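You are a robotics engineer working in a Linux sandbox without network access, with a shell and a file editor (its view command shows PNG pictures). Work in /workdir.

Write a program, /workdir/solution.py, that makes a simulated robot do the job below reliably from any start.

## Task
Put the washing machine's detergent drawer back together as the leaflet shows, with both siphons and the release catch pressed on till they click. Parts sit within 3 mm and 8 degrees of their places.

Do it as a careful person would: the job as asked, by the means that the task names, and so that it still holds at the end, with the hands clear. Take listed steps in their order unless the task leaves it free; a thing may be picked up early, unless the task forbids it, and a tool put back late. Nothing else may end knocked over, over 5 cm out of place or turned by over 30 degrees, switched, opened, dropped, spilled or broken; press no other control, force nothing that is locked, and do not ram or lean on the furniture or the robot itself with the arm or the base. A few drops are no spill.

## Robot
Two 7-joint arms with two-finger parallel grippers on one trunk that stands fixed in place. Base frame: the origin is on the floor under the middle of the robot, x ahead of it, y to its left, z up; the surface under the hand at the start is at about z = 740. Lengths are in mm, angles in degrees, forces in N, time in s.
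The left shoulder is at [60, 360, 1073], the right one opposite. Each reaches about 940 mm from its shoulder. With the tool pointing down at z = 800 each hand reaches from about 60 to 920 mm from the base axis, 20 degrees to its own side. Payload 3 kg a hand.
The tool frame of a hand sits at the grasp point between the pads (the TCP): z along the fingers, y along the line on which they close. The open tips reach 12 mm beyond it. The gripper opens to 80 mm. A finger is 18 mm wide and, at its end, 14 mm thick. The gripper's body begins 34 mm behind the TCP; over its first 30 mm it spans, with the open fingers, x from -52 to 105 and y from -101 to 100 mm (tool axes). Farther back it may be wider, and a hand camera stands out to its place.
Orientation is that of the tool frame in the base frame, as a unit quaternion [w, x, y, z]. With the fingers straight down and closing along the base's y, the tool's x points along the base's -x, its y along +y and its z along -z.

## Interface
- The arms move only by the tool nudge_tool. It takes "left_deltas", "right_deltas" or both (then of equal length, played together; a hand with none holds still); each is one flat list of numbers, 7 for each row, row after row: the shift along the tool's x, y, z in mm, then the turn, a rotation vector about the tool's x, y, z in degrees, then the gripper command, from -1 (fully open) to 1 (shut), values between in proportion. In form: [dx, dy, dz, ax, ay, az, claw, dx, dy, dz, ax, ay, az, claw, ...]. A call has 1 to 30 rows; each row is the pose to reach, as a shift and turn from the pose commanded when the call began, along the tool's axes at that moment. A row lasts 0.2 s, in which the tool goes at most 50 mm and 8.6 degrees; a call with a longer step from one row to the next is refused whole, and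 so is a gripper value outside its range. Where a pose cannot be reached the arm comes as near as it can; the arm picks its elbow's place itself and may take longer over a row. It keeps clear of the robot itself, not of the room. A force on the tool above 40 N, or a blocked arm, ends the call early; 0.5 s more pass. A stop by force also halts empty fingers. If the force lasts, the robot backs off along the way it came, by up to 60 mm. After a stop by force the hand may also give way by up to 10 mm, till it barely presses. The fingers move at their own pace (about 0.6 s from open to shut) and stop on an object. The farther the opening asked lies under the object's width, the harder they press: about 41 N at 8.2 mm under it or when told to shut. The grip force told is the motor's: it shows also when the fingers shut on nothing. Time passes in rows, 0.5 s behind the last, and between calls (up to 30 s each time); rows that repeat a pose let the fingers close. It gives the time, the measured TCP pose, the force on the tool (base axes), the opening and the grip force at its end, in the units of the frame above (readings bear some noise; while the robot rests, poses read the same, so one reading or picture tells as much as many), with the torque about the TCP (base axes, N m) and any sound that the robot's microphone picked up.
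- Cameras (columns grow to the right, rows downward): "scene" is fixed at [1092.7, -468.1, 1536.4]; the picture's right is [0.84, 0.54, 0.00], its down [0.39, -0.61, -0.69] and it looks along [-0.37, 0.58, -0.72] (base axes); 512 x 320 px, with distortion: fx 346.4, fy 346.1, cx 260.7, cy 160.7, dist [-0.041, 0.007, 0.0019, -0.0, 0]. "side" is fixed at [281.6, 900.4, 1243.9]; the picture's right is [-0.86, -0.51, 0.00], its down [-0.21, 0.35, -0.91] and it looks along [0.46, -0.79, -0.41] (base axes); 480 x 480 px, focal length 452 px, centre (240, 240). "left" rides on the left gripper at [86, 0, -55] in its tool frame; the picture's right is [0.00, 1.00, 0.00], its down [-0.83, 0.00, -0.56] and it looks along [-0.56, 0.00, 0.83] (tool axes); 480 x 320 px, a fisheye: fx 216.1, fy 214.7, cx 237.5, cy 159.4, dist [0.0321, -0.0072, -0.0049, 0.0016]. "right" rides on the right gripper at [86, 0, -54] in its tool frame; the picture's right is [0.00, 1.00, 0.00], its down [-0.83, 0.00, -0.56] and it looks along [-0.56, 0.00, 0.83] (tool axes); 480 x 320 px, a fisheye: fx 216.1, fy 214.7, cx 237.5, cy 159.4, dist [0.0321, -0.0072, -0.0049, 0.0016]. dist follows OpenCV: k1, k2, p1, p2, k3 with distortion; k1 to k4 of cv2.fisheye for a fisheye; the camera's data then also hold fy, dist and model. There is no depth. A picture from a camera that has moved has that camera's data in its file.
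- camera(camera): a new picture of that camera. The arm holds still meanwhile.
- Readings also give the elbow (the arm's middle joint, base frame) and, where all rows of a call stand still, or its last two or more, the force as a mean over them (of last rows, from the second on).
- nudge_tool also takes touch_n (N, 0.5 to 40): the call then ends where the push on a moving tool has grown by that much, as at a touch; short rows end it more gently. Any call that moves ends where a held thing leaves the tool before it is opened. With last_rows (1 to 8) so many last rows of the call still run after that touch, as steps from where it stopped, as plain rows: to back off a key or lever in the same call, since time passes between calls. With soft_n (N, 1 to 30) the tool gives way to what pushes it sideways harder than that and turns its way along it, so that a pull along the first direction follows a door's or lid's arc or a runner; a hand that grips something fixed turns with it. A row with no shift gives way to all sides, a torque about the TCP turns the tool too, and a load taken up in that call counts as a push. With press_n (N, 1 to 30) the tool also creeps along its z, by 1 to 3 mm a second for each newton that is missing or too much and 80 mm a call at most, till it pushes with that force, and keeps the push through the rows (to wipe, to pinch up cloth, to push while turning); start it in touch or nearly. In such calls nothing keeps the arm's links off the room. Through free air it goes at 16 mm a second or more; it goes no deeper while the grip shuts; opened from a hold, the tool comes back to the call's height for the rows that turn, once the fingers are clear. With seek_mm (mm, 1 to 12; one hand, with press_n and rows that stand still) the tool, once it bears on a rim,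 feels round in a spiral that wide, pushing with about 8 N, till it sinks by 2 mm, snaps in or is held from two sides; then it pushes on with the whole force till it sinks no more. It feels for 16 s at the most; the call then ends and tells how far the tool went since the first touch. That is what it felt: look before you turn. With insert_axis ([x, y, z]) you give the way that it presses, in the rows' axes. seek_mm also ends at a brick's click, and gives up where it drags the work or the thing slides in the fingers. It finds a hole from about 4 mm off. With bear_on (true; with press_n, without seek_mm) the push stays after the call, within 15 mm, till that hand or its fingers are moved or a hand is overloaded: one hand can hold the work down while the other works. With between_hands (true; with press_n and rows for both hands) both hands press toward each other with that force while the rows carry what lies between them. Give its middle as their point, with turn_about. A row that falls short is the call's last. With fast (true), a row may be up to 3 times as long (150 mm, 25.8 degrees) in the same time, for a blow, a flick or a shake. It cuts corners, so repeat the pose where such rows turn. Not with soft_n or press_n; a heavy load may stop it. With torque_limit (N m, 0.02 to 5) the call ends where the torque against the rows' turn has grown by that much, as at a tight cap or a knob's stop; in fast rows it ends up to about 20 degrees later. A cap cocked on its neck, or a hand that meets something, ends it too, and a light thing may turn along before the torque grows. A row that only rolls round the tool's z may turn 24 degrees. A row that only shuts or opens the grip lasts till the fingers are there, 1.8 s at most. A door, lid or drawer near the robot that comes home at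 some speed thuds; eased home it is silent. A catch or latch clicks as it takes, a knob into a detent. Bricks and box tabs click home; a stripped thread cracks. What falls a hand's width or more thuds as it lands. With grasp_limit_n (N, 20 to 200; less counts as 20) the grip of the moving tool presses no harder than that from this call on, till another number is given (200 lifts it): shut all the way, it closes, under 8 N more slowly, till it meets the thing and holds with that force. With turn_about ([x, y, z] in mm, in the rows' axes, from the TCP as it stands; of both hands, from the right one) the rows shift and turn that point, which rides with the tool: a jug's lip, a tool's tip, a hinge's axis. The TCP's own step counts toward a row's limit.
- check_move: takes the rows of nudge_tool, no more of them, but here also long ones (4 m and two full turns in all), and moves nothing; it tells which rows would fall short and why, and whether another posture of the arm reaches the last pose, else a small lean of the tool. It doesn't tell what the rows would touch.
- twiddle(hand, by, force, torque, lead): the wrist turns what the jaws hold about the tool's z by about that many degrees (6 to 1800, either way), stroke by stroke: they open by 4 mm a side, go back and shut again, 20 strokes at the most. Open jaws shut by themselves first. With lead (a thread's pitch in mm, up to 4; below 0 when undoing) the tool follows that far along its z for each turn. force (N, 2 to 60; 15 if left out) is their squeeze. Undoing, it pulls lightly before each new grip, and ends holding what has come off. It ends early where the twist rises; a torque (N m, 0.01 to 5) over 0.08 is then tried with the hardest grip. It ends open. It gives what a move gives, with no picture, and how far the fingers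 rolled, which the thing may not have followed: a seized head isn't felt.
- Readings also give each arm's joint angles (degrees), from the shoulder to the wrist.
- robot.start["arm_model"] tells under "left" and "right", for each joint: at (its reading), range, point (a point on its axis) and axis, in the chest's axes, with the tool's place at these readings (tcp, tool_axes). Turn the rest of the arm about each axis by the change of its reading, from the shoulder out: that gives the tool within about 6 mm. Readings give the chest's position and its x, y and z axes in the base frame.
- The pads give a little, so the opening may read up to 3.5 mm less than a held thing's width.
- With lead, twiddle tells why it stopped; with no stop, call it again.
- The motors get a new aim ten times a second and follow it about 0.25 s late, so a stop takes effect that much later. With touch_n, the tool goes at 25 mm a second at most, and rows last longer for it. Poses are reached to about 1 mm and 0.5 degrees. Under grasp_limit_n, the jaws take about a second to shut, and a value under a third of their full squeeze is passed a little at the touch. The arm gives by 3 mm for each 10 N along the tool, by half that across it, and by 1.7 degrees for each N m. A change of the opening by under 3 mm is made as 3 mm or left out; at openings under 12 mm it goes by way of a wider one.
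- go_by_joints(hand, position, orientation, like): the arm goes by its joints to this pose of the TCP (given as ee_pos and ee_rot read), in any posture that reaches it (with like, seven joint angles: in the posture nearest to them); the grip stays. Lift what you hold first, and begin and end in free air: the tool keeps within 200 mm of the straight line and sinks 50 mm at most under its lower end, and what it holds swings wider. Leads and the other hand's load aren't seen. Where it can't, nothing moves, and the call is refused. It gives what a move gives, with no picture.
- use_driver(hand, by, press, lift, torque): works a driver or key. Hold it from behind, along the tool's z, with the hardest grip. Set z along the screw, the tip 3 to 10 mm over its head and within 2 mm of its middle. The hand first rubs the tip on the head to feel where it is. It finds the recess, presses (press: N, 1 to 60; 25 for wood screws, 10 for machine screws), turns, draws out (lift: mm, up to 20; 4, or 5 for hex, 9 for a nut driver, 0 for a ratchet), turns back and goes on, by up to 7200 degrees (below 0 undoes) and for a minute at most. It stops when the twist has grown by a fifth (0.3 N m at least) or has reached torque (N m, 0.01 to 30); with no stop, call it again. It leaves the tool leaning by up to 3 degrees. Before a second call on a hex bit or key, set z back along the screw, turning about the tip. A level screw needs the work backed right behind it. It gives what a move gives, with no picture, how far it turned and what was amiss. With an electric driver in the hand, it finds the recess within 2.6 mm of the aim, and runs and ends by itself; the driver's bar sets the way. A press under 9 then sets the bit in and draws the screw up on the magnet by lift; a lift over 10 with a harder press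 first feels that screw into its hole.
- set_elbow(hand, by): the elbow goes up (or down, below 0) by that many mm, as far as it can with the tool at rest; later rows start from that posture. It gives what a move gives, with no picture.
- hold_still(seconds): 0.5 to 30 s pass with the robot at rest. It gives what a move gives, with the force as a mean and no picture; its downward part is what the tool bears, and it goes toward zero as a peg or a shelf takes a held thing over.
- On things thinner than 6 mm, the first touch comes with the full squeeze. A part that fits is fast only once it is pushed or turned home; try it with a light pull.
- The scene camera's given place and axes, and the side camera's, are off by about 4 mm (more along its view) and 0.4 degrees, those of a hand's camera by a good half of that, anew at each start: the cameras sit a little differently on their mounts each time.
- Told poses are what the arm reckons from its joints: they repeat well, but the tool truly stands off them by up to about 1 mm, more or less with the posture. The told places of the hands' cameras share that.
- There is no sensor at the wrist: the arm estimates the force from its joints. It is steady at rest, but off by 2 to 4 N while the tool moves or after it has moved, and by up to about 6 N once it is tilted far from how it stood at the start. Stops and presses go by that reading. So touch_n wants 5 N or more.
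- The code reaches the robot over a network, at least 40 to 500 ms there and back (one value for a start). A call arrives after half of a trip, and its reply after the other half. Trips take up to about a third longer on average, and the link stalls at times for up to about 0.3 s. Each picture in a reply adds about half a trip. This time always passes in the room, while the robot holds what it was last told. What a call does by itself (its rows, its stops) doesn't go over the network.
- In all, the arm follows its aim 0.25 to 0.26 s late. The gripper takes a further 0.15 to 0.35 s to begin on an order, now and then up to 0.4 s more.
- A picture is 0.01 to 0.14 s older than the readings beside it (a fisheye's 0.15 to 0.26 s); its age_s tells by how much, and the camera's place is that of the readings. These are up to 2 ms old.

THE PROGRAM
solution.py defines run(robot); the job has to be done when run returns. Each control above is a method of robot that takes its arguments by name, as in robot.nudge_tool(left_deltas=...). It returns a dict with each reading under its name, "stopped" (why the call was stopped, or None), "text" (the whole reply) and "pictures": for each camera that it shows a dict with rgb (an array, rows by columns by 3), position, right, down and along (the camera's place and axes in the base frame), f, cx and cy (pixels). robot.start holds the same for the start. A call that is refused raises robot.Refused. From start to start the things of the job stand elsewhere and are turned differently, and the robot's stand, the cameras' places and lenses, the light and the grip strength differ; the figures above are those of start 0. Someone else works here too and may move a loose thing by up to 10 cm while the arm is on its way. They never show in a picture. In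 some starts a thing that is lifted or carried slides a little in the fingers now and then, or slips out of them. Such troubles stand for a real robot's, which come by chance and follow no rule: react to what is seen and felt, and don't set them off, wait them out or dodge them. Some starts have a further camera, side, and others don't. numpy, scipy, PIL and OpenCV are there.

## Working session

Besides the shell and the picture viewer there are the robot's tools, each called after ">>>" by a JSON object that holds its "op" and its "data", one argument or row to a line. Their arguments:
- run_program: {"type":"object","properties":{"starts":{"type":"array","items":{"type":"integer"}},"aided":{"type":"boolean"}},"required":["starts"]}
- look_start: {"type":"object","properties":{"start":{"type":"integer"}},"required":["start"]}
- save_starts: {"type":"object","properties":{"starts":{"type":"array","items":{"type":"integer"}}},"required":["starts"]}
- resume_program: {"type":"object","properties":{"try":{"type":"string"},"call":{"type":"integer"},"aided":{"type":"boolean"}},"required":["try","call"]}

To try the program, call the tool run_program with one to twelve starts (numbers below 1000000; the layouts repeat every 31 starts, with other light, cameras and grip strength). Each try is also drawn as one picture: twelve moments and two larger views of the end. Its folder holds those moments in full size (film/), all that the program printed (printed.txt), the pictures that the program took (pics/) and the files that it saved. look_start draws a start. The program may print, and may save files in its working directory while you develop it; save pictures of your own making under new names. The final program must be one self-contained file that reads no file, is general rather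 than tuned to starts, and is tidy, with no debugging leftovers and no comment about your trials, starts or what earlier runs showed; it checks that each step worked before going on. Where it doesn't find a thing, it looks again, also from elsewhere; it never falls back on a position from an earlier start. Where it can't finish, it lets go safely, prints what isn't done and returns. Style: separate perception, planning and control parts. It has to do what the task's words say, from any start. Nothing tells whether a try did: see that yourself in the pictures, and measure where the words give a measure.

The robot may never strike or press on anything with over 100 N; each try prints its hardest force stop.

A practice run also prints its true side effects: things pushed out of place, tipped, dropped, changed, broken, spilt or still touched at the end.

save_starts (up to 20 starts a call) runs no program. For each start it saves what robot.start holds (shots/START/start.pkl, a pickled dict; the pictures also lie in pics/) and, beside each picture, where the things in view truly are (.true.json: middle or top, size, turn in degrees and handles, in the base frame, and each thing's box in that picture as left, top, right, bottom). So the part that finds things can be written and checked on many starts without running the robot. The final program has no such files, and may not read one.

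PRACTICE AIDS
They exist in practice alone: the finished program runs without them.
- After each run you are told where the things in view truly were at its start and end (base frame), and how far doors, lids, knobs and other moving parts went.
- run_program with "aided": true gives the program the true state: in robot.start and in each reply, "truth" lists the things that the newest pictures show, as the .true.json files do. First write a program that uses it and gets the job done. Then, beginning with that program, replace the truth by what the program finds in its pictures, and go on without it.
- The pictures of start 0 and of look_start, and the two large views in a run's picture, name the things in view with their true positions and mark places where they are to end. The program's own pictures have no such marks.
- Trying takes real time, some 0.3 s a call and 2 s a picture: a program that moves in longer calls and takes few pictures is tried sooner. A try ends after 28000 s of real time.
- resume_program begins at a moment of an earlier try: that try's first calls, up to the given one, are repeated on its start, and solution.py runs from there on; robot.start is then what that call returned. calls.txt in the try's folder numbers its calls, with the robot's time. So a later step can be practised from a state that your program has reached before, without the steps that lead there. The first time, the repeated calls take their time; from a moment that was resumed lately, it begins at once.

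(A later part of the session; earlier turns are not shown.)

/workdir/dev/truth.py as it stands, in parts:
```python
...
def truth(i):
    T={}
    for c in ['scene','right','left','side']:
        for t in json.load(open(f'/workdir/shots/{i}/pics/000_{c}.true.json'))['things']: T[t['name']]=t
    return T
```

```bash
cd /workdir && cat src/30_kinematics.py src/50_rig.py && cat dev/dbg.py dev/lib.py dev/t10.py
```

```text
# ======================================================================================
# Planning
# ======================================================================================

class Arm:
    """The kinematics of one arm, for many joint vectors or poses at a time."""
    RELAXED = np.array([0, 10, 0, 115, 0, 55, 0.0])
    STIFFNESS = np.array([0.05, 0, 1, 0, 0.25, 0, 0])

    def __init__(self, model, chest):
        self.reference, self.limits = np.array(model["at"]), np.array(model["range"])
        self.points, self.axes = apply(chest, model["point"]), unit(model["axis"]) @ chest[:3, :3].T
        self.tool = chest @ frame(Rotation.from_matrix(np.transpose(model["tool_axes"])).as_matrix(), model["tcp"])
        self.shoulder, elbow, wrist = self.points[[1, 3, 5]]

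        def link(index, start, end, side, half_width, half_depth):
            along = unit(end - start)
            side = unit(side - along * (side @ along))
            pose = frame(np.column_stack([along, side, np.cross(along, side)]), (start + end) / 2)
            return index, pose, np.array([[np.linalg.norm(end - start) / 2, half_width, half_depth]])
        forearm, offset = unit(wrist - elbow), unit(np.cross(self.axes[5], self.axes[6]))
        offset *= np.sign(offset @ (self.points[6] - wrist))
        self.links = [link(2, self.shoulder, elbow + 60 * unit(elbow - self.shoulder), self.axes[3], 110, 75),
                      link(4, elbow - 60 * forearm, wrist + 50 * forearm, self.axes[5], 115, 55),
                      link(5, wrist - 45 * offset, wrist + 135 * offset, self.axes[5], 55, 65)]

    def chain(self, joints):
        """How each link has moved from the reference posture, as an array (n, 7, 4, 4)."""
        turns = np.radians(np.atleast_2d(joints) - self.reference)[..., None] * self.axes
        moves = np.tile(np.eye(4), (*turns.shape[:2], 1, 1))
        moves[..., :3, :3] = Rotation.from_rotvec(turns.reshape(-1, 3)).as_matrix().reshape(-1, 7, 3, 3)
        moves[..., :3, 3] = self.points - np.einsum("nkij,kj->nki", moves[..., :3, :3], self.points)
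        for k in range(1, 7):
            moves[:, k] = moves[:, k - 1] @ moves[:, k]
        return moves

    def forward(self, joints):
        return self.chain(joints)[:, 6] @ self.tool

    def blocks(self, joints):
        moves = self.chain(joints)
        return Blocks.join([Blocks.at(moves[:, k] @ pose, np.zeros((1, 3)), half) for k, pose, half in self.links])

    def _guess(self, poses):
        joints = np.tile(self.RELAXED, (len(poses), 1))
        joints[:, 0] = self.axes[0, 2] * heading((poses[:, :3, 3] - 150 * poses[:, :3, 2] - self.shoulder).T)
        change = self.forward(joints)[:, :3, :3].transpose(0, 2, 1) @ poses[:, :3, :3]
        roll = heading((change[:, 0, 0] + change[:, 1, 1], change[:, 1, 0] - change[:, 0, 1]))
        middle = self.limits[6].mean()
        joints[:, 6] = middle + wrap(roll * np.sign(self.axes[6] @ self.tool[:3, 2]) - middle)
        return joints

    def solve(self, poses, seeds=None, margin=8):
        """Relaxed joint angles for tool poses, and which of the poses they reach with some room to spare."""
        joints = self._guess(poses) if seeds is None else np.array(seeds, float)
        low, high = self.limits.T + [[margin], [-margin]]
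        low[3] = 33
        for iteration in range(24):
            moves = self.chain(joints)
            tool = moves[:, 6] @ self.tool
            axes = np.einsum("nkij,kj->nki", moves[..., :3, :3], self.axes)
            points = np.einsum("nkij,kj->nki", moves[..., :3, :3], self.points) + moves[..., :3, 3]
            jacobian = np.concatenate([np.cross(axes, tool[:, None, :3, 3] - points) / 300, axes], 2)
            turned = Rotation.from_matrix(poses[:, :3, :3] @ tool[:, :3, :3].transpose(0, 2, 1)).as_rotvec()
            error = np.c_[(poses[:, :3, 3] - tool[:, :3, 3]) / 300, turned]
            solver = jacobian @ np.linalg.inv(jacobian.transpose(0, 2, 1) @ jacobian + 1e-3 * np.eye(6))
            ease = np.radians(self.RELAXED - joints) * self.STIFFNESS * (iteration < 16)
            step = ease + np.einsum("nki,ni->nk", solver, error - np.einsum("nki,nk->ni", jacobian, ease))
            step /= np.maximum(1, np.abs(step).max(1, keepdims=True) / 0.4)
            joints = np.clip(joints + np.degrees(step), low, high)
        return joints, np.linalg.norm(error, axis=1) < 0.004


# ======================================================================================
# Control
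# ======================================================================================

class Setback(Exception):
    """A step did not work out; the job looks again and plans anew."""


class Rig:
    """The arms, the grippers and the hand cameras."""

    def __init__(self, robot):
        self.robot, self.reading = robot, robot.start
        chest = frame(np.transpose(robot.start["chest axes"]), robot.start["chest position"])
        self.arms = {hand: Arm(robot.start["arm_model"][hand], chest) for hand in HANDS}
        self.mounts = {hand: Unknown(np.eye(4), (2.5, 2.5, 2.5, 0.3, 0.3, 0.3)) for hand in HANDS}
        self.asked = {hand: WIDEST for hand in HANDS}
        self.clicks = 0

    def tool(self, hand):
        w, x, y, z = self.reading[f"{hand}_ee_rot"]
        return frame(Rotation.from_quat([x, y, z, w]).as_matrix(), self.reading[f"{hand}_ee_pos"])

    def joints(self, hand):
        return np.array(self.reading[f"{hand}_joint angles"])

    def opening(self, hand):
        return self.reading[f"{hand}_opening"]

    def force(self, hand):
        return np.array(self.reading[f"{hand}_contact_force"])

    def _note(self, reply):
        self.reading = reply
        self.clicks += "click" in reply["text"].lower()
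        return reply["stopped"]

    def _rows(self, hand, poses):
        back, claw = inverse(self.tool(hand)), 1 - 2 * self.asked[hand] / WIDEST
        return {f"{hand}_deltas": [float(v) for pose in poses for v in (*untwist(back @ pose), claw)]}

    def play(self, hand, poses, **options):
        """Runs through poses, one a row. Returns why it was stopped, if it was."""
        poses = list(poses)
        while poses:
            start = self.tool(hand)
            count = sum(1 for _ in itertools.takewhile(lambda pose: apart(start, pose)[1] < 160, poses[:30]))
            stop = self._note(self.robot.nudge_tool(**self._rows(hand, poses[:count]), **options))
            if stop:
                return stop
            if count < len(poses) and np.any(np.array(apart(self.tool(hand), poses[count])) > (50, 8.6)):
                return "the arm fell short"
            poses = poses[count:]
        return None

    def follow(self, hand, path, speed, **options):
        """Moves along a path of close poses at speed (mm/s), starting and ending gently."""
        path = [self.tool(hand), *path]
        steps = np.array([untwist(inverse(a) @ b) for a, b in zip(path, path[1:])])
        lengths = np.maximum(np.linalg.norm(steps[:, :3], axis=1) / (0.2 * speed),
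                             np.linalg.norm(steps[:, 3:], axis=1) / min(7.5, 0.06 * speed))
        marks = np.r_[0, np.cumsum(lengths + 1e-6)]
        count = int(np.ceil(marks[-1] + (1 if speed > 30 else 0)))
        pace = np.minimum(1, 0.5 * np.minimum(np.arange(count) + 1, count - np.arange(count))) if speed > 30 else np.ones(count)
        places = np.interp(np.cumsum(pace) / pace.sum() * marks[-1], marks, np.arange(len(path)))
        index = np.minimum(places.astype(int), len(steps) - 1)
        poses = [path[i] @ twist(steps[i] * (place - i)) for i, place in zip(index, places)]
        return self.play(hand, [*poses, path[-1]], **options)

    def grip(self, hand, opening):
        self.asked[hand] = float(np.clip(opening, 0, WIDEST))
        self.play(hand, [self.tool(hand)] * 3)

    def rest(self, seconds=0.5):
        self._note(self.robot.hold_still(seconds=seconds))

    def look(self, hand):
        return self.view(hand, self.robot.camera(camera=hand))

    def view(self, hand, reply):
        hands = [(gripper(self.opening(h)), self.tool(h)) for h in HANDS]
        return View(reply["pictures"][hand], self.mounts[hand], hands)




# ---- development aids ----
import pickle as _pk, time as _tm
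_LOG=open('log.txt','w'); _N=[0]; _T0=_tm.time()
def log(*a):
    print(*a,file=_LOG,flush=True)
class _Spy:
    def __init__(s,r): s.r=r; s.start=r.start; s.Refused=r.Refused; s.n=0; s.last=r.start; s.truth={}; s.see(r.start)
    def see(s,rep):
        for t in rep.get('truth',[]): s.truth[t['name']]=t
    def __getattr__(s,name):
        def f(**k):
            rep=getattr(s.r,name)(**k); s.n+=1; s.see(rep)
            if name=='camera':
                d=dict(s.last); d.update(rep); d.pop('arm_model',None); d['cam']=k['camera']; d['call']=s.n
                _pk.dump(d,open(f'snap_{_N[0]:03d}_.pkl','wb')); log(f'  [{s.n}] snap {_N[0]} {k["camera"]}'); _N[0]+=1
            elif name=='check_move': log(f'  [{s.n}] check',rep['text'][:160])
            else:
                s.last=rep; h=k.get('hand') or ('left' if 'left_deltas' in k else 'right' if 'right_deltas' in k else getattr(s,'h','left')); s.h=h
                extra=[l for l in rep['text'].split('\n') if not l.startswith(('t:','left_','right_','chest','left joints','right joints'))]
                log(f'  [{s.n}] t={rep["t"]} {name[:5]} {h[0]} n={len(k.get(h+"_deltas",[]))//7}',{a:b for a,b in k.items() if 'deltas' not in a and a!='hand'} or '',rep[h+'_ee_pos'],'F',rep[h+'_contact_force'],'o',rep[h+'_opening'],'q',[round(x) for x in rep[h+'_joint angles']],*extra)
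            return rep
        return f
np.set_printoptions(suppress=True,precision=2,linewidth=170)
def tpose(t):
    n=t['name']; P=shift(t['centre'][0],t['centre'][1],t['foot_top_z'][0])@turn(Z,t['yaw'])
    if 'shell' in n: return SHELL,P@shift(6,0,0),np.eye(4)
    if 'cover' in n: return COVER,P@shift(1,0,0),np.eye(4)
    if 'siphon' in n: return SIPHON,P,shift(14.5,0,9.5)@turn(Y,-90)
    if 'panel' in n: return PANEL,P@shift(1.5,0,0),np.eye(4)
    return {'release catch':CATCH,'liquid gate':PLATE,'fluff sieve':PLATE,'tab basket':BASKET,'slotted block':BLOCK}[n],P,np.eye(4)
import glob,pickle,sys,os
os.environ.setdefault('OPENBLAS_NUM_THREADS','1')
sys.path+=['/workdir','/workdir/dev']
_src=''.join(open(f).read() for f in sorted(glob.glob('/workdir/src/[0-9]*.py')))
open('/workdir/tmp/all.py','w').write(_src)
exec(compile(_src,'/workdir/tmp/all.py','exec'))
from sheet import sheet
def toolpose(d,h):
    q=d[h+'_ee_rot']; return frame(Rotation.from_quat([q[1],q[2],q[3],q[0]]).as_matrix(),d[h+'_ee_pos'])
def newmounts(): return {h:Camera() for h in('left','right')}
def load(run,tag='',mounts=None):
    mounts=mounts or newmounts(); V=[]
    for f in sorted(glob.glob(f'/workdir/runs/{run}*/snap_*{tag}*.pkl')):
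        d=pickle.load(open(f,'rb')); h=d['cam']
        v=View(d['pictures'][h],mounts[h],[(gripper(d[k+'_opening']),toolpose(d,k)) for k in('left','right')]); v.data=d; v.hand=h; V.append(v)
    return V
def virt(v,t,half,n,items=(),others=(),gamma=0.8,up=Z):
    t=np.asarray(t,float); c=v.pose[:3,3]; a=unit(t-c); ex=unit(np.cross(a,up)); ey=np.cross(a,ex)
    hw,hh=half if isinstance(half,tuple) else (half,half); res=2*hw/n
    u,w=np.meshgrid(np.arange(-hw,hw,res),np.arange(-hh,hh,res))
    px=v.project(t+u[...,None]*ex+w[...,None]*ey)[0].astype(np.float32)
    im=cv2.remap(v.rgb[...,::-1].copy(),px,None,cv2.INTER_CUBIC); im=(255*(im/255.)**gamma).astype(np.uint8)
    for k,(shape,pose) in enumerate(items):
        p=apply(pose,shape.outline(apply(inverse(pose),c))[0]); p=p[v.sees(p,[*others,*(x for j,x in enumerate(items) if j!=k)])]
        q=(p-c)/((p-c)@a)[:,None]*np.linalg.norm(t-c)
        for x,y in zip((q@ex+hw)/res,(q@ey+hh)/res): cv2.circle(im,(int(round(x*4)),int(round(y*4))),4,[(0,0,255),(255,0,255),(0,255,0)][k%3],-1,cv2.LINE_AA,2)
    return im
def save(name,ims,cols,labels=None): cv2.imwrite(f'/workdir/tmp/{name}.png',sheet(ims,cols,labels if labels is not None else list(range(len(ims)))))
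def dims(bodyviews,span=2,others=()):
    """linear solve for face offsets; bodyviews: list of (Unknown, views)"""
    sh=bodyviews[0][0].shape; nb=len(sh.boxes); n=6*nb+7*len(sh.cylinders)
    A=np.eye(n)/3**2; b=np.zeros(n)
    for body,views in bodyviews:
      for v in views:
        t=edge_terms(body,v,others,span)
        if t is None: continue
        off,cl,jb,_,idx=t; E=sh.edges[idx]; m=jb[:,:3]@body.tail[:3,:3]; J=np.zeros((len(off),n))
        for i,e in enumerate(E):
            o=int(e[13])
            if o<0: continue
            if o<nb:
                for nn in (e[6:9],e[9:12]):
                    ax=int(np.abs(nn).argmax()); J[i,6*o+2*ax+(nn[ax]>0)]=m[i,ax]
            else:
                k=6*nb+7*(o-nb); J[i,k:k+2]=m[i,:2]
                if not e[6:9].any(): J[i,k+2]=np.linalg.norm(m[i])
                else:
                    J[i,k+3+(e[8]>0)]=m[i,2]; c=sh.cylinders[o-nb]; rad=unit(np.r_[e[:2]-c[:2],0])
                    J[i,k+2 if rad@e[9:12]>0 else k+5+(e[8]>0)]=m[i]@rad
        w=cl/(1+(off/(0.5*span))**2)**2; A+=(J.T*w)@J; b+=(J.T*w)@off
    x=np.linalg.solve(A,b); s=np.sqrt(np.diag(np.linalg.inv(A)))
    f=lambda v,k: f'{v+x[k]:7.1f}'+(' ' if s[k]<.3 else '~' if s[k]<1 else '?')
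    for o,bx in enumerate(sh.boxes): print('box',o,*[f(bx[k],6*o+k) for k in range(6)],'  d',np.round(x[6*o:6*o+6],1))
    for o,c in enumerate(sh.cylinders): print('cyl',o,*[f(c[k],6*nb+7*o+k) for k in range(7)])
np.set_printoptions(suppress=True,precision=2,linewidth=170)
_d=open('/workdir/dev/dbg.py').read(); exec(_d[_d.index('def tpose'):])
from truth import truth
def startviews(i):
    d=pickle.load(open(f'/workdir/shots/{i}/start.pkl','rb')); m=newmounts(); V=[]
    for h in ('left','right'):
        v=View(d['pictures'][h],m[h],[(gripper(d[k+'_opening']),toolpose(d,k)) for k in('left','right')]); v.data=d; v.hand=h; V.append(v)
    return V
exec(open('/workdir/dev/lib.py').read())
import time
NAMES={'shell':'detergent drawer shell','blue siphon':'blue siphon','green siphon':'green siphon','cover':'siphon cover','release catch':'release catch','sieve':'fluff sieve','gate':'liquid gate','basket':'tab basket','front panel':'front panel','block':'slotted block'}
t=time.time(); shell,parts,block,leaflet=catalogue(); print(time.time()-t,[len(p.grasps.tools) for p in [shell]+parts])
def test(V,T,tag):
    P={p.name:p for p in parts}; known=[]; t0=time.time()
    for th in [leaflet,shell,P['cover'],P['front panel'],P['basket'],P['gate'],P['release catch'],P['blue siphon'],P['green siphon'],block,P['sieve']]:
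        t=time.time()
        low,high=((980,-400),(1080,400)) if th is leaflet else ((430,-580),(940,600))
        G=[search(th,p,V,known,(0,6) if th.shape is PLATE else (0,)) for p in blobs(th,low,high,V,known,1 if th in(leaflet,shell) else 2)]
        G=[g for g in G if g]
        if not G: print(tag,th.name,'NONE'); continue
        g=max(G,key=lambda g:g.evidence*(g.edges+.05))
        if th is leaflet: known.append((LEAFLET_FACE,g.pose@LEAFLET_LEAN,'pale')); print(tag,'leaflet',g.pose[:2,3],heading(g.pose[:3,0]),g.fill); continue
        b=0
        if th.shape is SIPHON:
            b=bore_side(g.pose,V,known)
            if b<0: g.pose=g.pose@shift(0,0,29)@turn(Y,180)
        known.append((th.shape,g.pose,th.tint))
        if th is shell: known+=[(DISC,g.pose@p.seat,p.tint) for p in parts[:2]]
        if NAMES[th.name] not in T: continue
        s,B,tail=tpose(T[NAMES[th.name]]); R=B@tail
        e=np.linalg.norm(apply(R,s.middle)-apply(g.pose,s.middle)); a=min(apart(R@w,g.pose)[1] for w in th.twins) if s is not SIPHON else np.degrees(np.arccos(np.clip(R[:3,2]@g.pose[:3,2],-1,1)))
        bad=e>9 or a>8
        if bad or verbose: print(tag,'BAD' if bad else '   ',f'{th.name:14s} e={e:5.1f} a={a:5.1f} fill {g.fill:.2f} edges {g.edges:.2f} ev {g.evidence:.0f} bore {b:.2f} t {time.time()-t:.1f}',[(round(x.evidence),round(x.edges,2)) for x in G])
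if __name__=='__main__':
  verbose=sys.argv[1]=='v'
  for a in sys.argv[2:]:
    if a.isdigit(): test(startviews(int(a)),truth(int(a)),a)
    else: test(load(a)[:8],truth(int(a.split('start')[1])%31),a)
```

```bash
cd /workdir && cat dev/e3.py dev/truth.py; ls runs runs/009*; ls shots/0 shots/0/pics; cat shots/0/pics/*scene*.true.json | head -c 3000
```

```text
CAM=frame(np.array([[0,1,0],[-0.8267,0,-0.5625],[-0.5625,0,0.8267]]).T,(86,0,-54.5))
def line(a,b,n=40):
    d=untwist(inverse(a)@b); return [a@twist(d*k/n) for k in range(1,n+1)]
def run(robot):
    robot=_Spy(robot); rig=Rig(robot); T=robot.truth
    def go(h,P,speed=200,**k): return rig.follow(h,line(rig.tool(h),P),speed,**k)
    def up(h,z): P=rig.tool(h).copy(); P[2,3]=z; go(h,P)
    def jump(h,P):
        q,ok=rig.arms[h].solve(P[None]); x,y,z,w=Rotation.from_matrix(P[:3,:3]).as_quat()
        log('want',q[0],ok)
        rig._note(robot.go_by_joints(hand=h,position=[float(v) for v in P[:3,3]],orientation=[float(v) for v in (w,x,y,z)],like=[float(v) for v in q[0]]))
    def over(h,P,z=900):
        up(h,max(z,rig.tool(h)[2,3])); Q=P.copy(); Q[2,3]=max(z,P[2,3]); 
        jump(h,Q); go(h,P)
    def best(h,G):
        c=np.array([G,G@turn(Z,180)]); q,ok=rig.arms[h].solve(c); return c[np.argmin(np.abs(q[:,6]+45)+1000*~ok)]
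    def aim(c,t):
        a=unit(np.subtract(t,c)); r=unit(np.cross(Z,a)); return frame(Rotation.from_matrix(np.column_stack([r,np.cross(a,r),a])@CAM[:3,:3].T).as_matrix())
    def watch(h,c,t):
        R=aim(c,t); go(h,shift(np.array(c)-R[:3,:3]@CAM[:3,3])@R); return rig.look(h)
    def park(h): s=1 if h=='left' else -1; up(h,max(1000,rig.tool(h)[2,3])); jump(h,shift(450,s*480,1050)@DOWN)
    def settle(h,P,n=4):
        for k in range(n):
            rig.play(h,[P]); log('   err',(rig.tool(h)-P)[:3,3],untwist(inverse(P)@rig.tool(h))[3:])
    park('right'); V=[]
    for h,s in (('left',1),('right',-1)):
        for x,y in ((560,420),(740,380),(740,130),(560,130)):
            go(h,shift(x,s*y,1000)@DOWN); V.append(rig.look(h))
        park(h)
    P=tpose(T['release catch'])[1]; S=tpose(T['detergent drawer shell'])[1]
    h='left' if P[1,3]>0 else 'right'; o='left' if h=='right' else 'right'; s=1 if h=='left' else -1
    # calibrate
    shell=Unknown(S,(3,3,.2,.1,.1,2),shape=SHELL); C=[]
    for hh,ss in((o,-s),(h,s)):
        for yaw in (0,-100,170) :
            R=turn(Z,-yaw)@DOWN; R=R if yaw!=170 else turn(Z,100)@DOWN
            c=S[:3,3]+R[:3,0]*10+(0,0,140); c[0]=min(c[0],700)
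            jump(hh,shift(c)@R); C.append(rig.look(hh))
        park(hh)
    fit([shell],C,cameras=True,mounts=True,spans=(8,6,5,4,3,2,1.5,1.5)); log('shell',shell.delta,shell.support/shell.count,[m.delta for m in rig.mounts.values()],[v.own.delta for v in C])
    for k in range(4):
        P=tpose(T['release catch'])[1]; G=best(h,P@shift(0,0,23)@DOWN); rig.grip(h,46); over(h,shift(0,0,50)@G); v=rig.look(h); rig.rest(2); v=rig.look(h)
        if apart(P,tpose(T['release catch'])[1])[0]<3: break
    b=Unknown(P,(3,3,.2,.1,.1,3),shape=CATCH); fit([b],[v]); log('catch',b.delta,b.support/b.count)
    G=b.pose@inverse(P)@G; go(h,shift(0,0,20)@G,60)
    # fine positioning trial
    settle(h,shift(0,0,20)@G); settle(h,shift(.5,.5,20)@G); settle(h,shift(0,-.5,20)@G);settle(h,shift(-.5,0,19)@G@turn(Z,.5))
    go(h,G,40); rig.grip(h,0); rig.look(h); grasp=inverse(rig.tool(h))@b.pose
    up(h,950); go(h,shift(560,s*60,1080)@DOWN)
    for yaw,tilt in ((0,45),(45,60)):
        go(h,shift(560,s*60,1100)@turn(X,-s*tilt)@turn(Z,yaw)@DOWN); watch(o,(560,-s*110,1010),(560,s*50,1080))
    go(o,shift(450,-s*480,1050)@DOWN); go(h,shift(560,s*60,1000)@DOWN)
    seat=shell.pose@shift(96,0,40); c=[seat,seat@turn(Z,180)]; q,ok=rig.arms[h].solve(np.array([p@inverse(grasp) for p in c])); seat=c[np.argmin(np.abs(q[:,6]+45)+1000*~ok)]
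    over(h,shift(0,0,8)@seat@inverse(grasp))
    t=seat[:3,3]; up(o,1000); watch(o,t+(-40,-s*290,200),t); watch(o,t+(-30,-s*250,110),t)
    flip=inverse(shell.pose@shift(96,0,40))@seat
    for z in (4,2):
        vs=[rig.look(h),rig.look(o)]
        part=Unknown(rig.tool(h),(3,.5,3,.5,2,.5),grasp,CATCH); shell=Unknown(shell.pose,(2,2,.5,.2,.2,1),shape=SHELL)
        fit([part,shell],vs,cameras=True); log('fit',part.delta,part.spread,part.support/part.count,shell.delta,shell.spread,shell.support/shell.count,[v.own.delta for v in vs])
        grasp=inverse(rig.tool(h))@part.pose; seat=shell.pose@shift(96,0,40)@flip
        settle(h,shift(0,0,z)@seat@inverse(grasp),3)
    top=seat@inverse(grasp); rig.look(h); rig.look(o)
    for z in range(0,-22,-2):
        st=go(h,shift(0,0,z)@top,8); log('depth',z,(rig.tool(h)-top)[:3,3],rig.force(h),rig.clicks)
        if st or rig.force(h)[2]>30: break
    rig.look(h); rig.look(o); rig.grip(h,46); rig.look(o); up(h,860); rig.look(h); rig.look(o)
import json
def truth(i):
    T={}
    for c in ['scene','right','left','side']:
        for t in json.load(open(f'/workdir/shots/{i}/pics/000_{c}.true.json'))['things']: T[t['name']]=t
    return T
runs:
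003_start1
004_start0
005_start7
006_start5
007_start10
007_start30
008_start30
009_start19
009_start27
010_start19

runs/009_start19:
calls.txt
film
film.png
log.txt
pics
printed.txt
snap_000_.pkl
snap_001_.pkl
snap_002_.pkl
snap_003_.pkl
snap_004_.pkl
snap_005_.pkl
snap_006_.pkl
snap_007_.pkl
snap_008_.pkl
snap_009_.pkl
snap_010_.pkl
snap_011_.pkl
snap_012_.pkl
snap_013_.pkl
snap_014_.pkl
snap_015_.pkl
snap_016_.pkl
snap_017_.pkl
snap_018_.pkl
snap_019_.pkl
snap_020_.pkl
snap_021_.pkl
snap_022_.pkl
snap_023_.pkl
snap_024_.pkl
snap_025_.pkl
snap_026_.pkl
snap_027_.pkl
snap_028_.pkl
snap_029_.pkl
snap_030_.pkl
snap_031_.pkl
solution.py

runs/009_start27:
calls.txt
film
film.png
log.txt
pics
printed.txt
snap_000_.pkl
snap_001_.pkl
snap_002_.pkl
snap_003_.pkl
snap_004_.pkl
snap_005_.pkl
snap_006_.pkl
snap_007_.pkl
snap_008_.pkl
snap_009_.pkl
snap_010_.pkl
snap_011_.pkl
snap_012_.pkl
snap_013_.pkl
snap_014_.pkl
snap_015_.pkl
snap_016_.pkl
snap_017_.pkl
snap_018_.pkl
snap_019_.pkl
snap_020_.pkl
snap_021_.pkl
snap_022_.pkl
snap_023_.pkl
snap_024_.pkl
snap_025_.pkl
snap_026_.pkl
snap_027_.pkl
snap_028_.pkl
snap_029_.pkl
snap_030_.pkl
snap_031_.pkl
solution.py
shots/0:
pics
start.pkl

shots/0/pics:
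000_left.json
000_left.png
000_left.true.json
000_right.json
000_right.png
000_right.true.json
000_scene.json
000_scene.png
000_scene.true.json
000_side.json
000_side.png
000_side.true.json
{"time_s": 0.0, "things": [{"name": "detergent drawer shell", "centre": [635.0, 102.0, 760.0], "size": [252.0, 150.0, 40.0], "yaw": 53.0, "tilt": 0, "foot_top_z": [740.0, 780.0], "box": [188, 134, 279, 195]}, {"name": "liquid gate", "centre": [793.0, -187.0, 774.0], "size": [12.0, 45.0, 57.0], "yaw": -87.0, "tilt": 0, "foot_top_z": [746.0, 803.0], "box": [206, 249, 224, 267]}, {"name": "fluff sieve", "centre": [797.0, -256.0, 774.0], "size": [12.0, 45.0, 57.0], "yaw": -87.0, "tilt": 0, "foot_top_z": [746.0, 803.0], "box": [189, 273, 207, 292]}, {"name": "tab basket", "centre": [735.0, -95.0, 767.0], "size": [69.0, 44.0, 55.0], "yaw": -4.0, "tilt": 0, "foot_top_z": [740.0, 795.0], "box": [204, 209, 235, 240]}, {"name": "siphon cover", "centre": [852.0, 434.0, 750.0], "size": [177.0, 52.0, 20.0], "yaw": 12.0, "tilt": 0, "foot_top_z": [740.0, 760.0], "box": [314, 120, 367, 143]}, {"name": "front panel", "centre": [660.0, 330.0, 773.0], "size": [30.0, 170.0, 66.0], "yaw": -123.0, "tilt": 0, "foot_top_z": [740.0, 806.0], "box": [266, 100, 293, 145]}, {"name": "blue siphon", "centre": [873.0, 58.0, 749.0], "size": [19.0, 19.0, 29.0], "yaw": -135.0, "tilt": 90, "foot_top_z": [740.0, 759.0], "box": [287, 205, 299, 214]}, {"name": "green siphon", "centre": [670.0, -240.0, 749.0], "size": [19.0, 19.0, 29.0], "yaw": 70.0, "tilt": 90, "foot_top_z": [740.0, 759.0], "box": [157, 250, 170, 262]}, {"name": "release catch", "centre": [658.0, -181.0, 751.0], "size": [38.0, 26.0, 22.0], "yaw": -128.0, "tilt": 0, "foot_top_z": [740.0, 762.0], "box": [168, 228, 183, 242]}, {"name": "slotted block", "centre":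 [795.0, -221.0, 750.0], "size": [120.0, 60.0, 20.0], "yaw": -87.0, "tilt": 0, "foot_top_z": [740.0, 760.0], "box": [183, 255, 231, 306]}]}
```

View /workdir/start0/pics/000_scene.png

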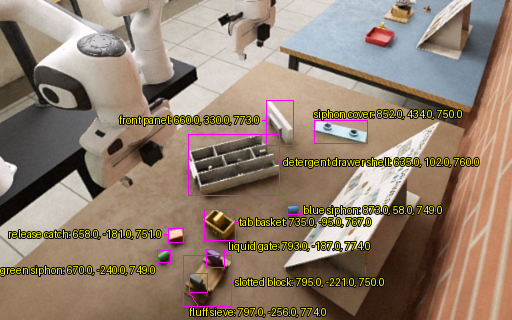

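View /workdir/start0/pics/000_side.png

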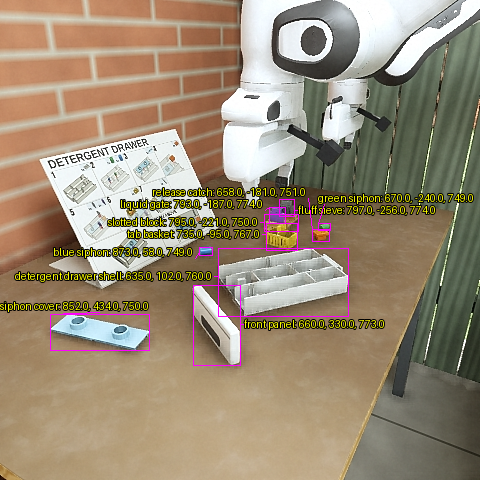

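```bash
cd /workdir && cat > dev/lay.py <<'E'
import sys; sys.path.append('/workdir/dev')
from truth import truth
N=['detergent drawer shell','blue siphon','green siphon','siphon cover','release catch','slotted block','tab basket','front panel']
print('   ',*[f'{n[-14:]:>16s}' for n in N])
for i in range(31):
    T=truth(i); print(f'{i:3d}',*[(f"{T[n]['centre'][0]:5.0f}{T[n]['centre'][1]:5.0f}{T[n]['yaw']:5.0f}"+('*' if T[n]['tilt'] and 'siphon' not in n else ' ') if n in T else ' '*16) for n in N])
E
python dev/lay.py; cat runs/009_start19/printed.txt | head -50
```

```text
      t drawer shell      blue siphon     green siphon     siphon cover    release catch    slotted block       tab basket      front panel
  0   635  102   53    873   58 -135    670 -240   70    852  434   12    658 -181 -128    795 -221  -87    735  -95   -4    660  330 -123 
  1   540 -203  -79    643  171 -166    764  107   77    793  231  173    725 -166 -122                     583 -527   99    512  266   71 
  2   740   71  170    873  255   58    609 -195   61    756  360  -99    540  -15   79    808 -123  -81    650 -374 -113    529  434 -105 
  3   736    7   45    673  260    6    682 -379    4    828  292   21    839 -182   12    787 -310  -74    567 -270 -141    693  455  155 
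  4   633  205   47    695  449 -152    785   18  -21    842  338   82    829  -58   67    723 -143 -113    637  -11 -117    611  539  -62 
  5   613   23  -15    828   88  151    871 -116  -18    710  234  163    814 -181  -48    823 -296  -82    727 -178  -59    579  390  -20 
  6   733    9  -89    869   65  155    563  -59  119    801  248 -175    672 -246  -43    832 -257 -124    726 -477   -8    553  341   75 
  7   605   23  145    793  125  166    903 -418 -124    731  408  110    867  -40   46    788 -363  -78    593 -284  -61    539  310   51 
  8   720  -57 -180    627  127  -80    850   89  138    817  353  -62    880 -285  -75    736 -312  -96    818 -475 -170    753  143  159 
  9   696    2  171    680  240  -43    864   11  -53    807  326   65    642 -144   92    802 -197 -126    692 -341  -64    811  160   96 
 10   676  -80 -116    765  193 -115    729 -420  -47    800  409   23    791 -337 -106    709 -310  -98    697 -511 -120    532  224  147 
 11   797  -75  171    585  301 -144    667 -397   14    656  179  -64    775 -383  165    772 -264  -81    595 -163 -145    833  295 -138 
 12   598  146 -156    597  435  167    811  176 -146    710  365 -171    830   60  -30    738 -133  -60    859 -167  -66    761  541   -2 
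 13   583   23 -149    785  136   -9    530 -147   38    849  422  118    699 -178  -77                     692 -351  -61    580  315  -20 
 14   661   80  -77    851  122  -74    596 -278   55    719  271    4    771 -354   96    788 -220  -85    646 -399 -135    747  498  123 
 15   774  -16  -89    666  233  -20    710  149   85    833  308   85    588 -153    2    788 -239  -80    817 -400  -51    676  360  108 
 16   548   98  163    647  386  -14    550 -179   29    795  278   43    853  -14  -92    706 -145  -67    802 -119   79    618  517  -78 
 17   637 -117  -20    730  351   57    692 -323 -168    688  112  -13    853 -170  155                     896 -389    3    682  208  -83 
 18   650   19  -44    583  370   66    870 -119 -176    918  370   48    832 -235  -99    666 -243 -122    621 -360  -11    702  304  178 
 19   603   53  170    804  236  -80    641  -74  147    866  378   -6    721 -410  154    714 -244  -83    803  -65 -157    553  480   77 
 20   703  -78   81    835 -148    4    619 -440   87    651  372  136    850 -299  -59    771 -310  -88    533 -242  -69    738  154  143 
 21   608  -42  -82    764  123 -177    696 -357  -87    822  274   87    641 -231   63    842 -209  -95    553 -285   35    734  429 -179 
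 22   762  -36  -74    797  183  -71    628 -332  111    649  229  106    598   63 -121    809 -280  -91    528 -238  -62    718  408  119 
 23   584    2 -127    688  233  161    796  -30  176    779  169   87    901 -172  -95    783 -233  -91    569 -211    7    654  488   43 
 24   743   29  -98    867  -18  134    613   69 -110    838  311 -105    731 -420   45    712 -237 -124    892 -207 -166    831  504 -178 
 25   716  -49   26    784  335  166    568 -346  138    754  406   -2    902 -264   23    780 -368  -79    568 -250  -78    692  215  175 
 26   612   48   90    637  364  -67    687 -152  177    641  254    7    851 -286  -15    780 -220  -90    769 -108  -97    570  463  -11 
 27   581  -17  169    642  242  -88    821 -115  141    860  380  117    626 -286  -39                     859 -560  159    557  322  106 
 28   649  -91   85    753  208 -121    869  -37 -137    825  375   63    483 -198  -57    790 -141  -93    884 -326   67    549  427  147 
 29   665  226   37    854  398  110    681   -8  -50    857  270  -90    727 -362 -160    806 -123 -118    602 -279 -161    657  513   74 
 30   657   15   13    535  165  118    658 -297  -37    539  378  109    709 -231  107    797 -190 -114    817 -420  150    698  364    5 
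```

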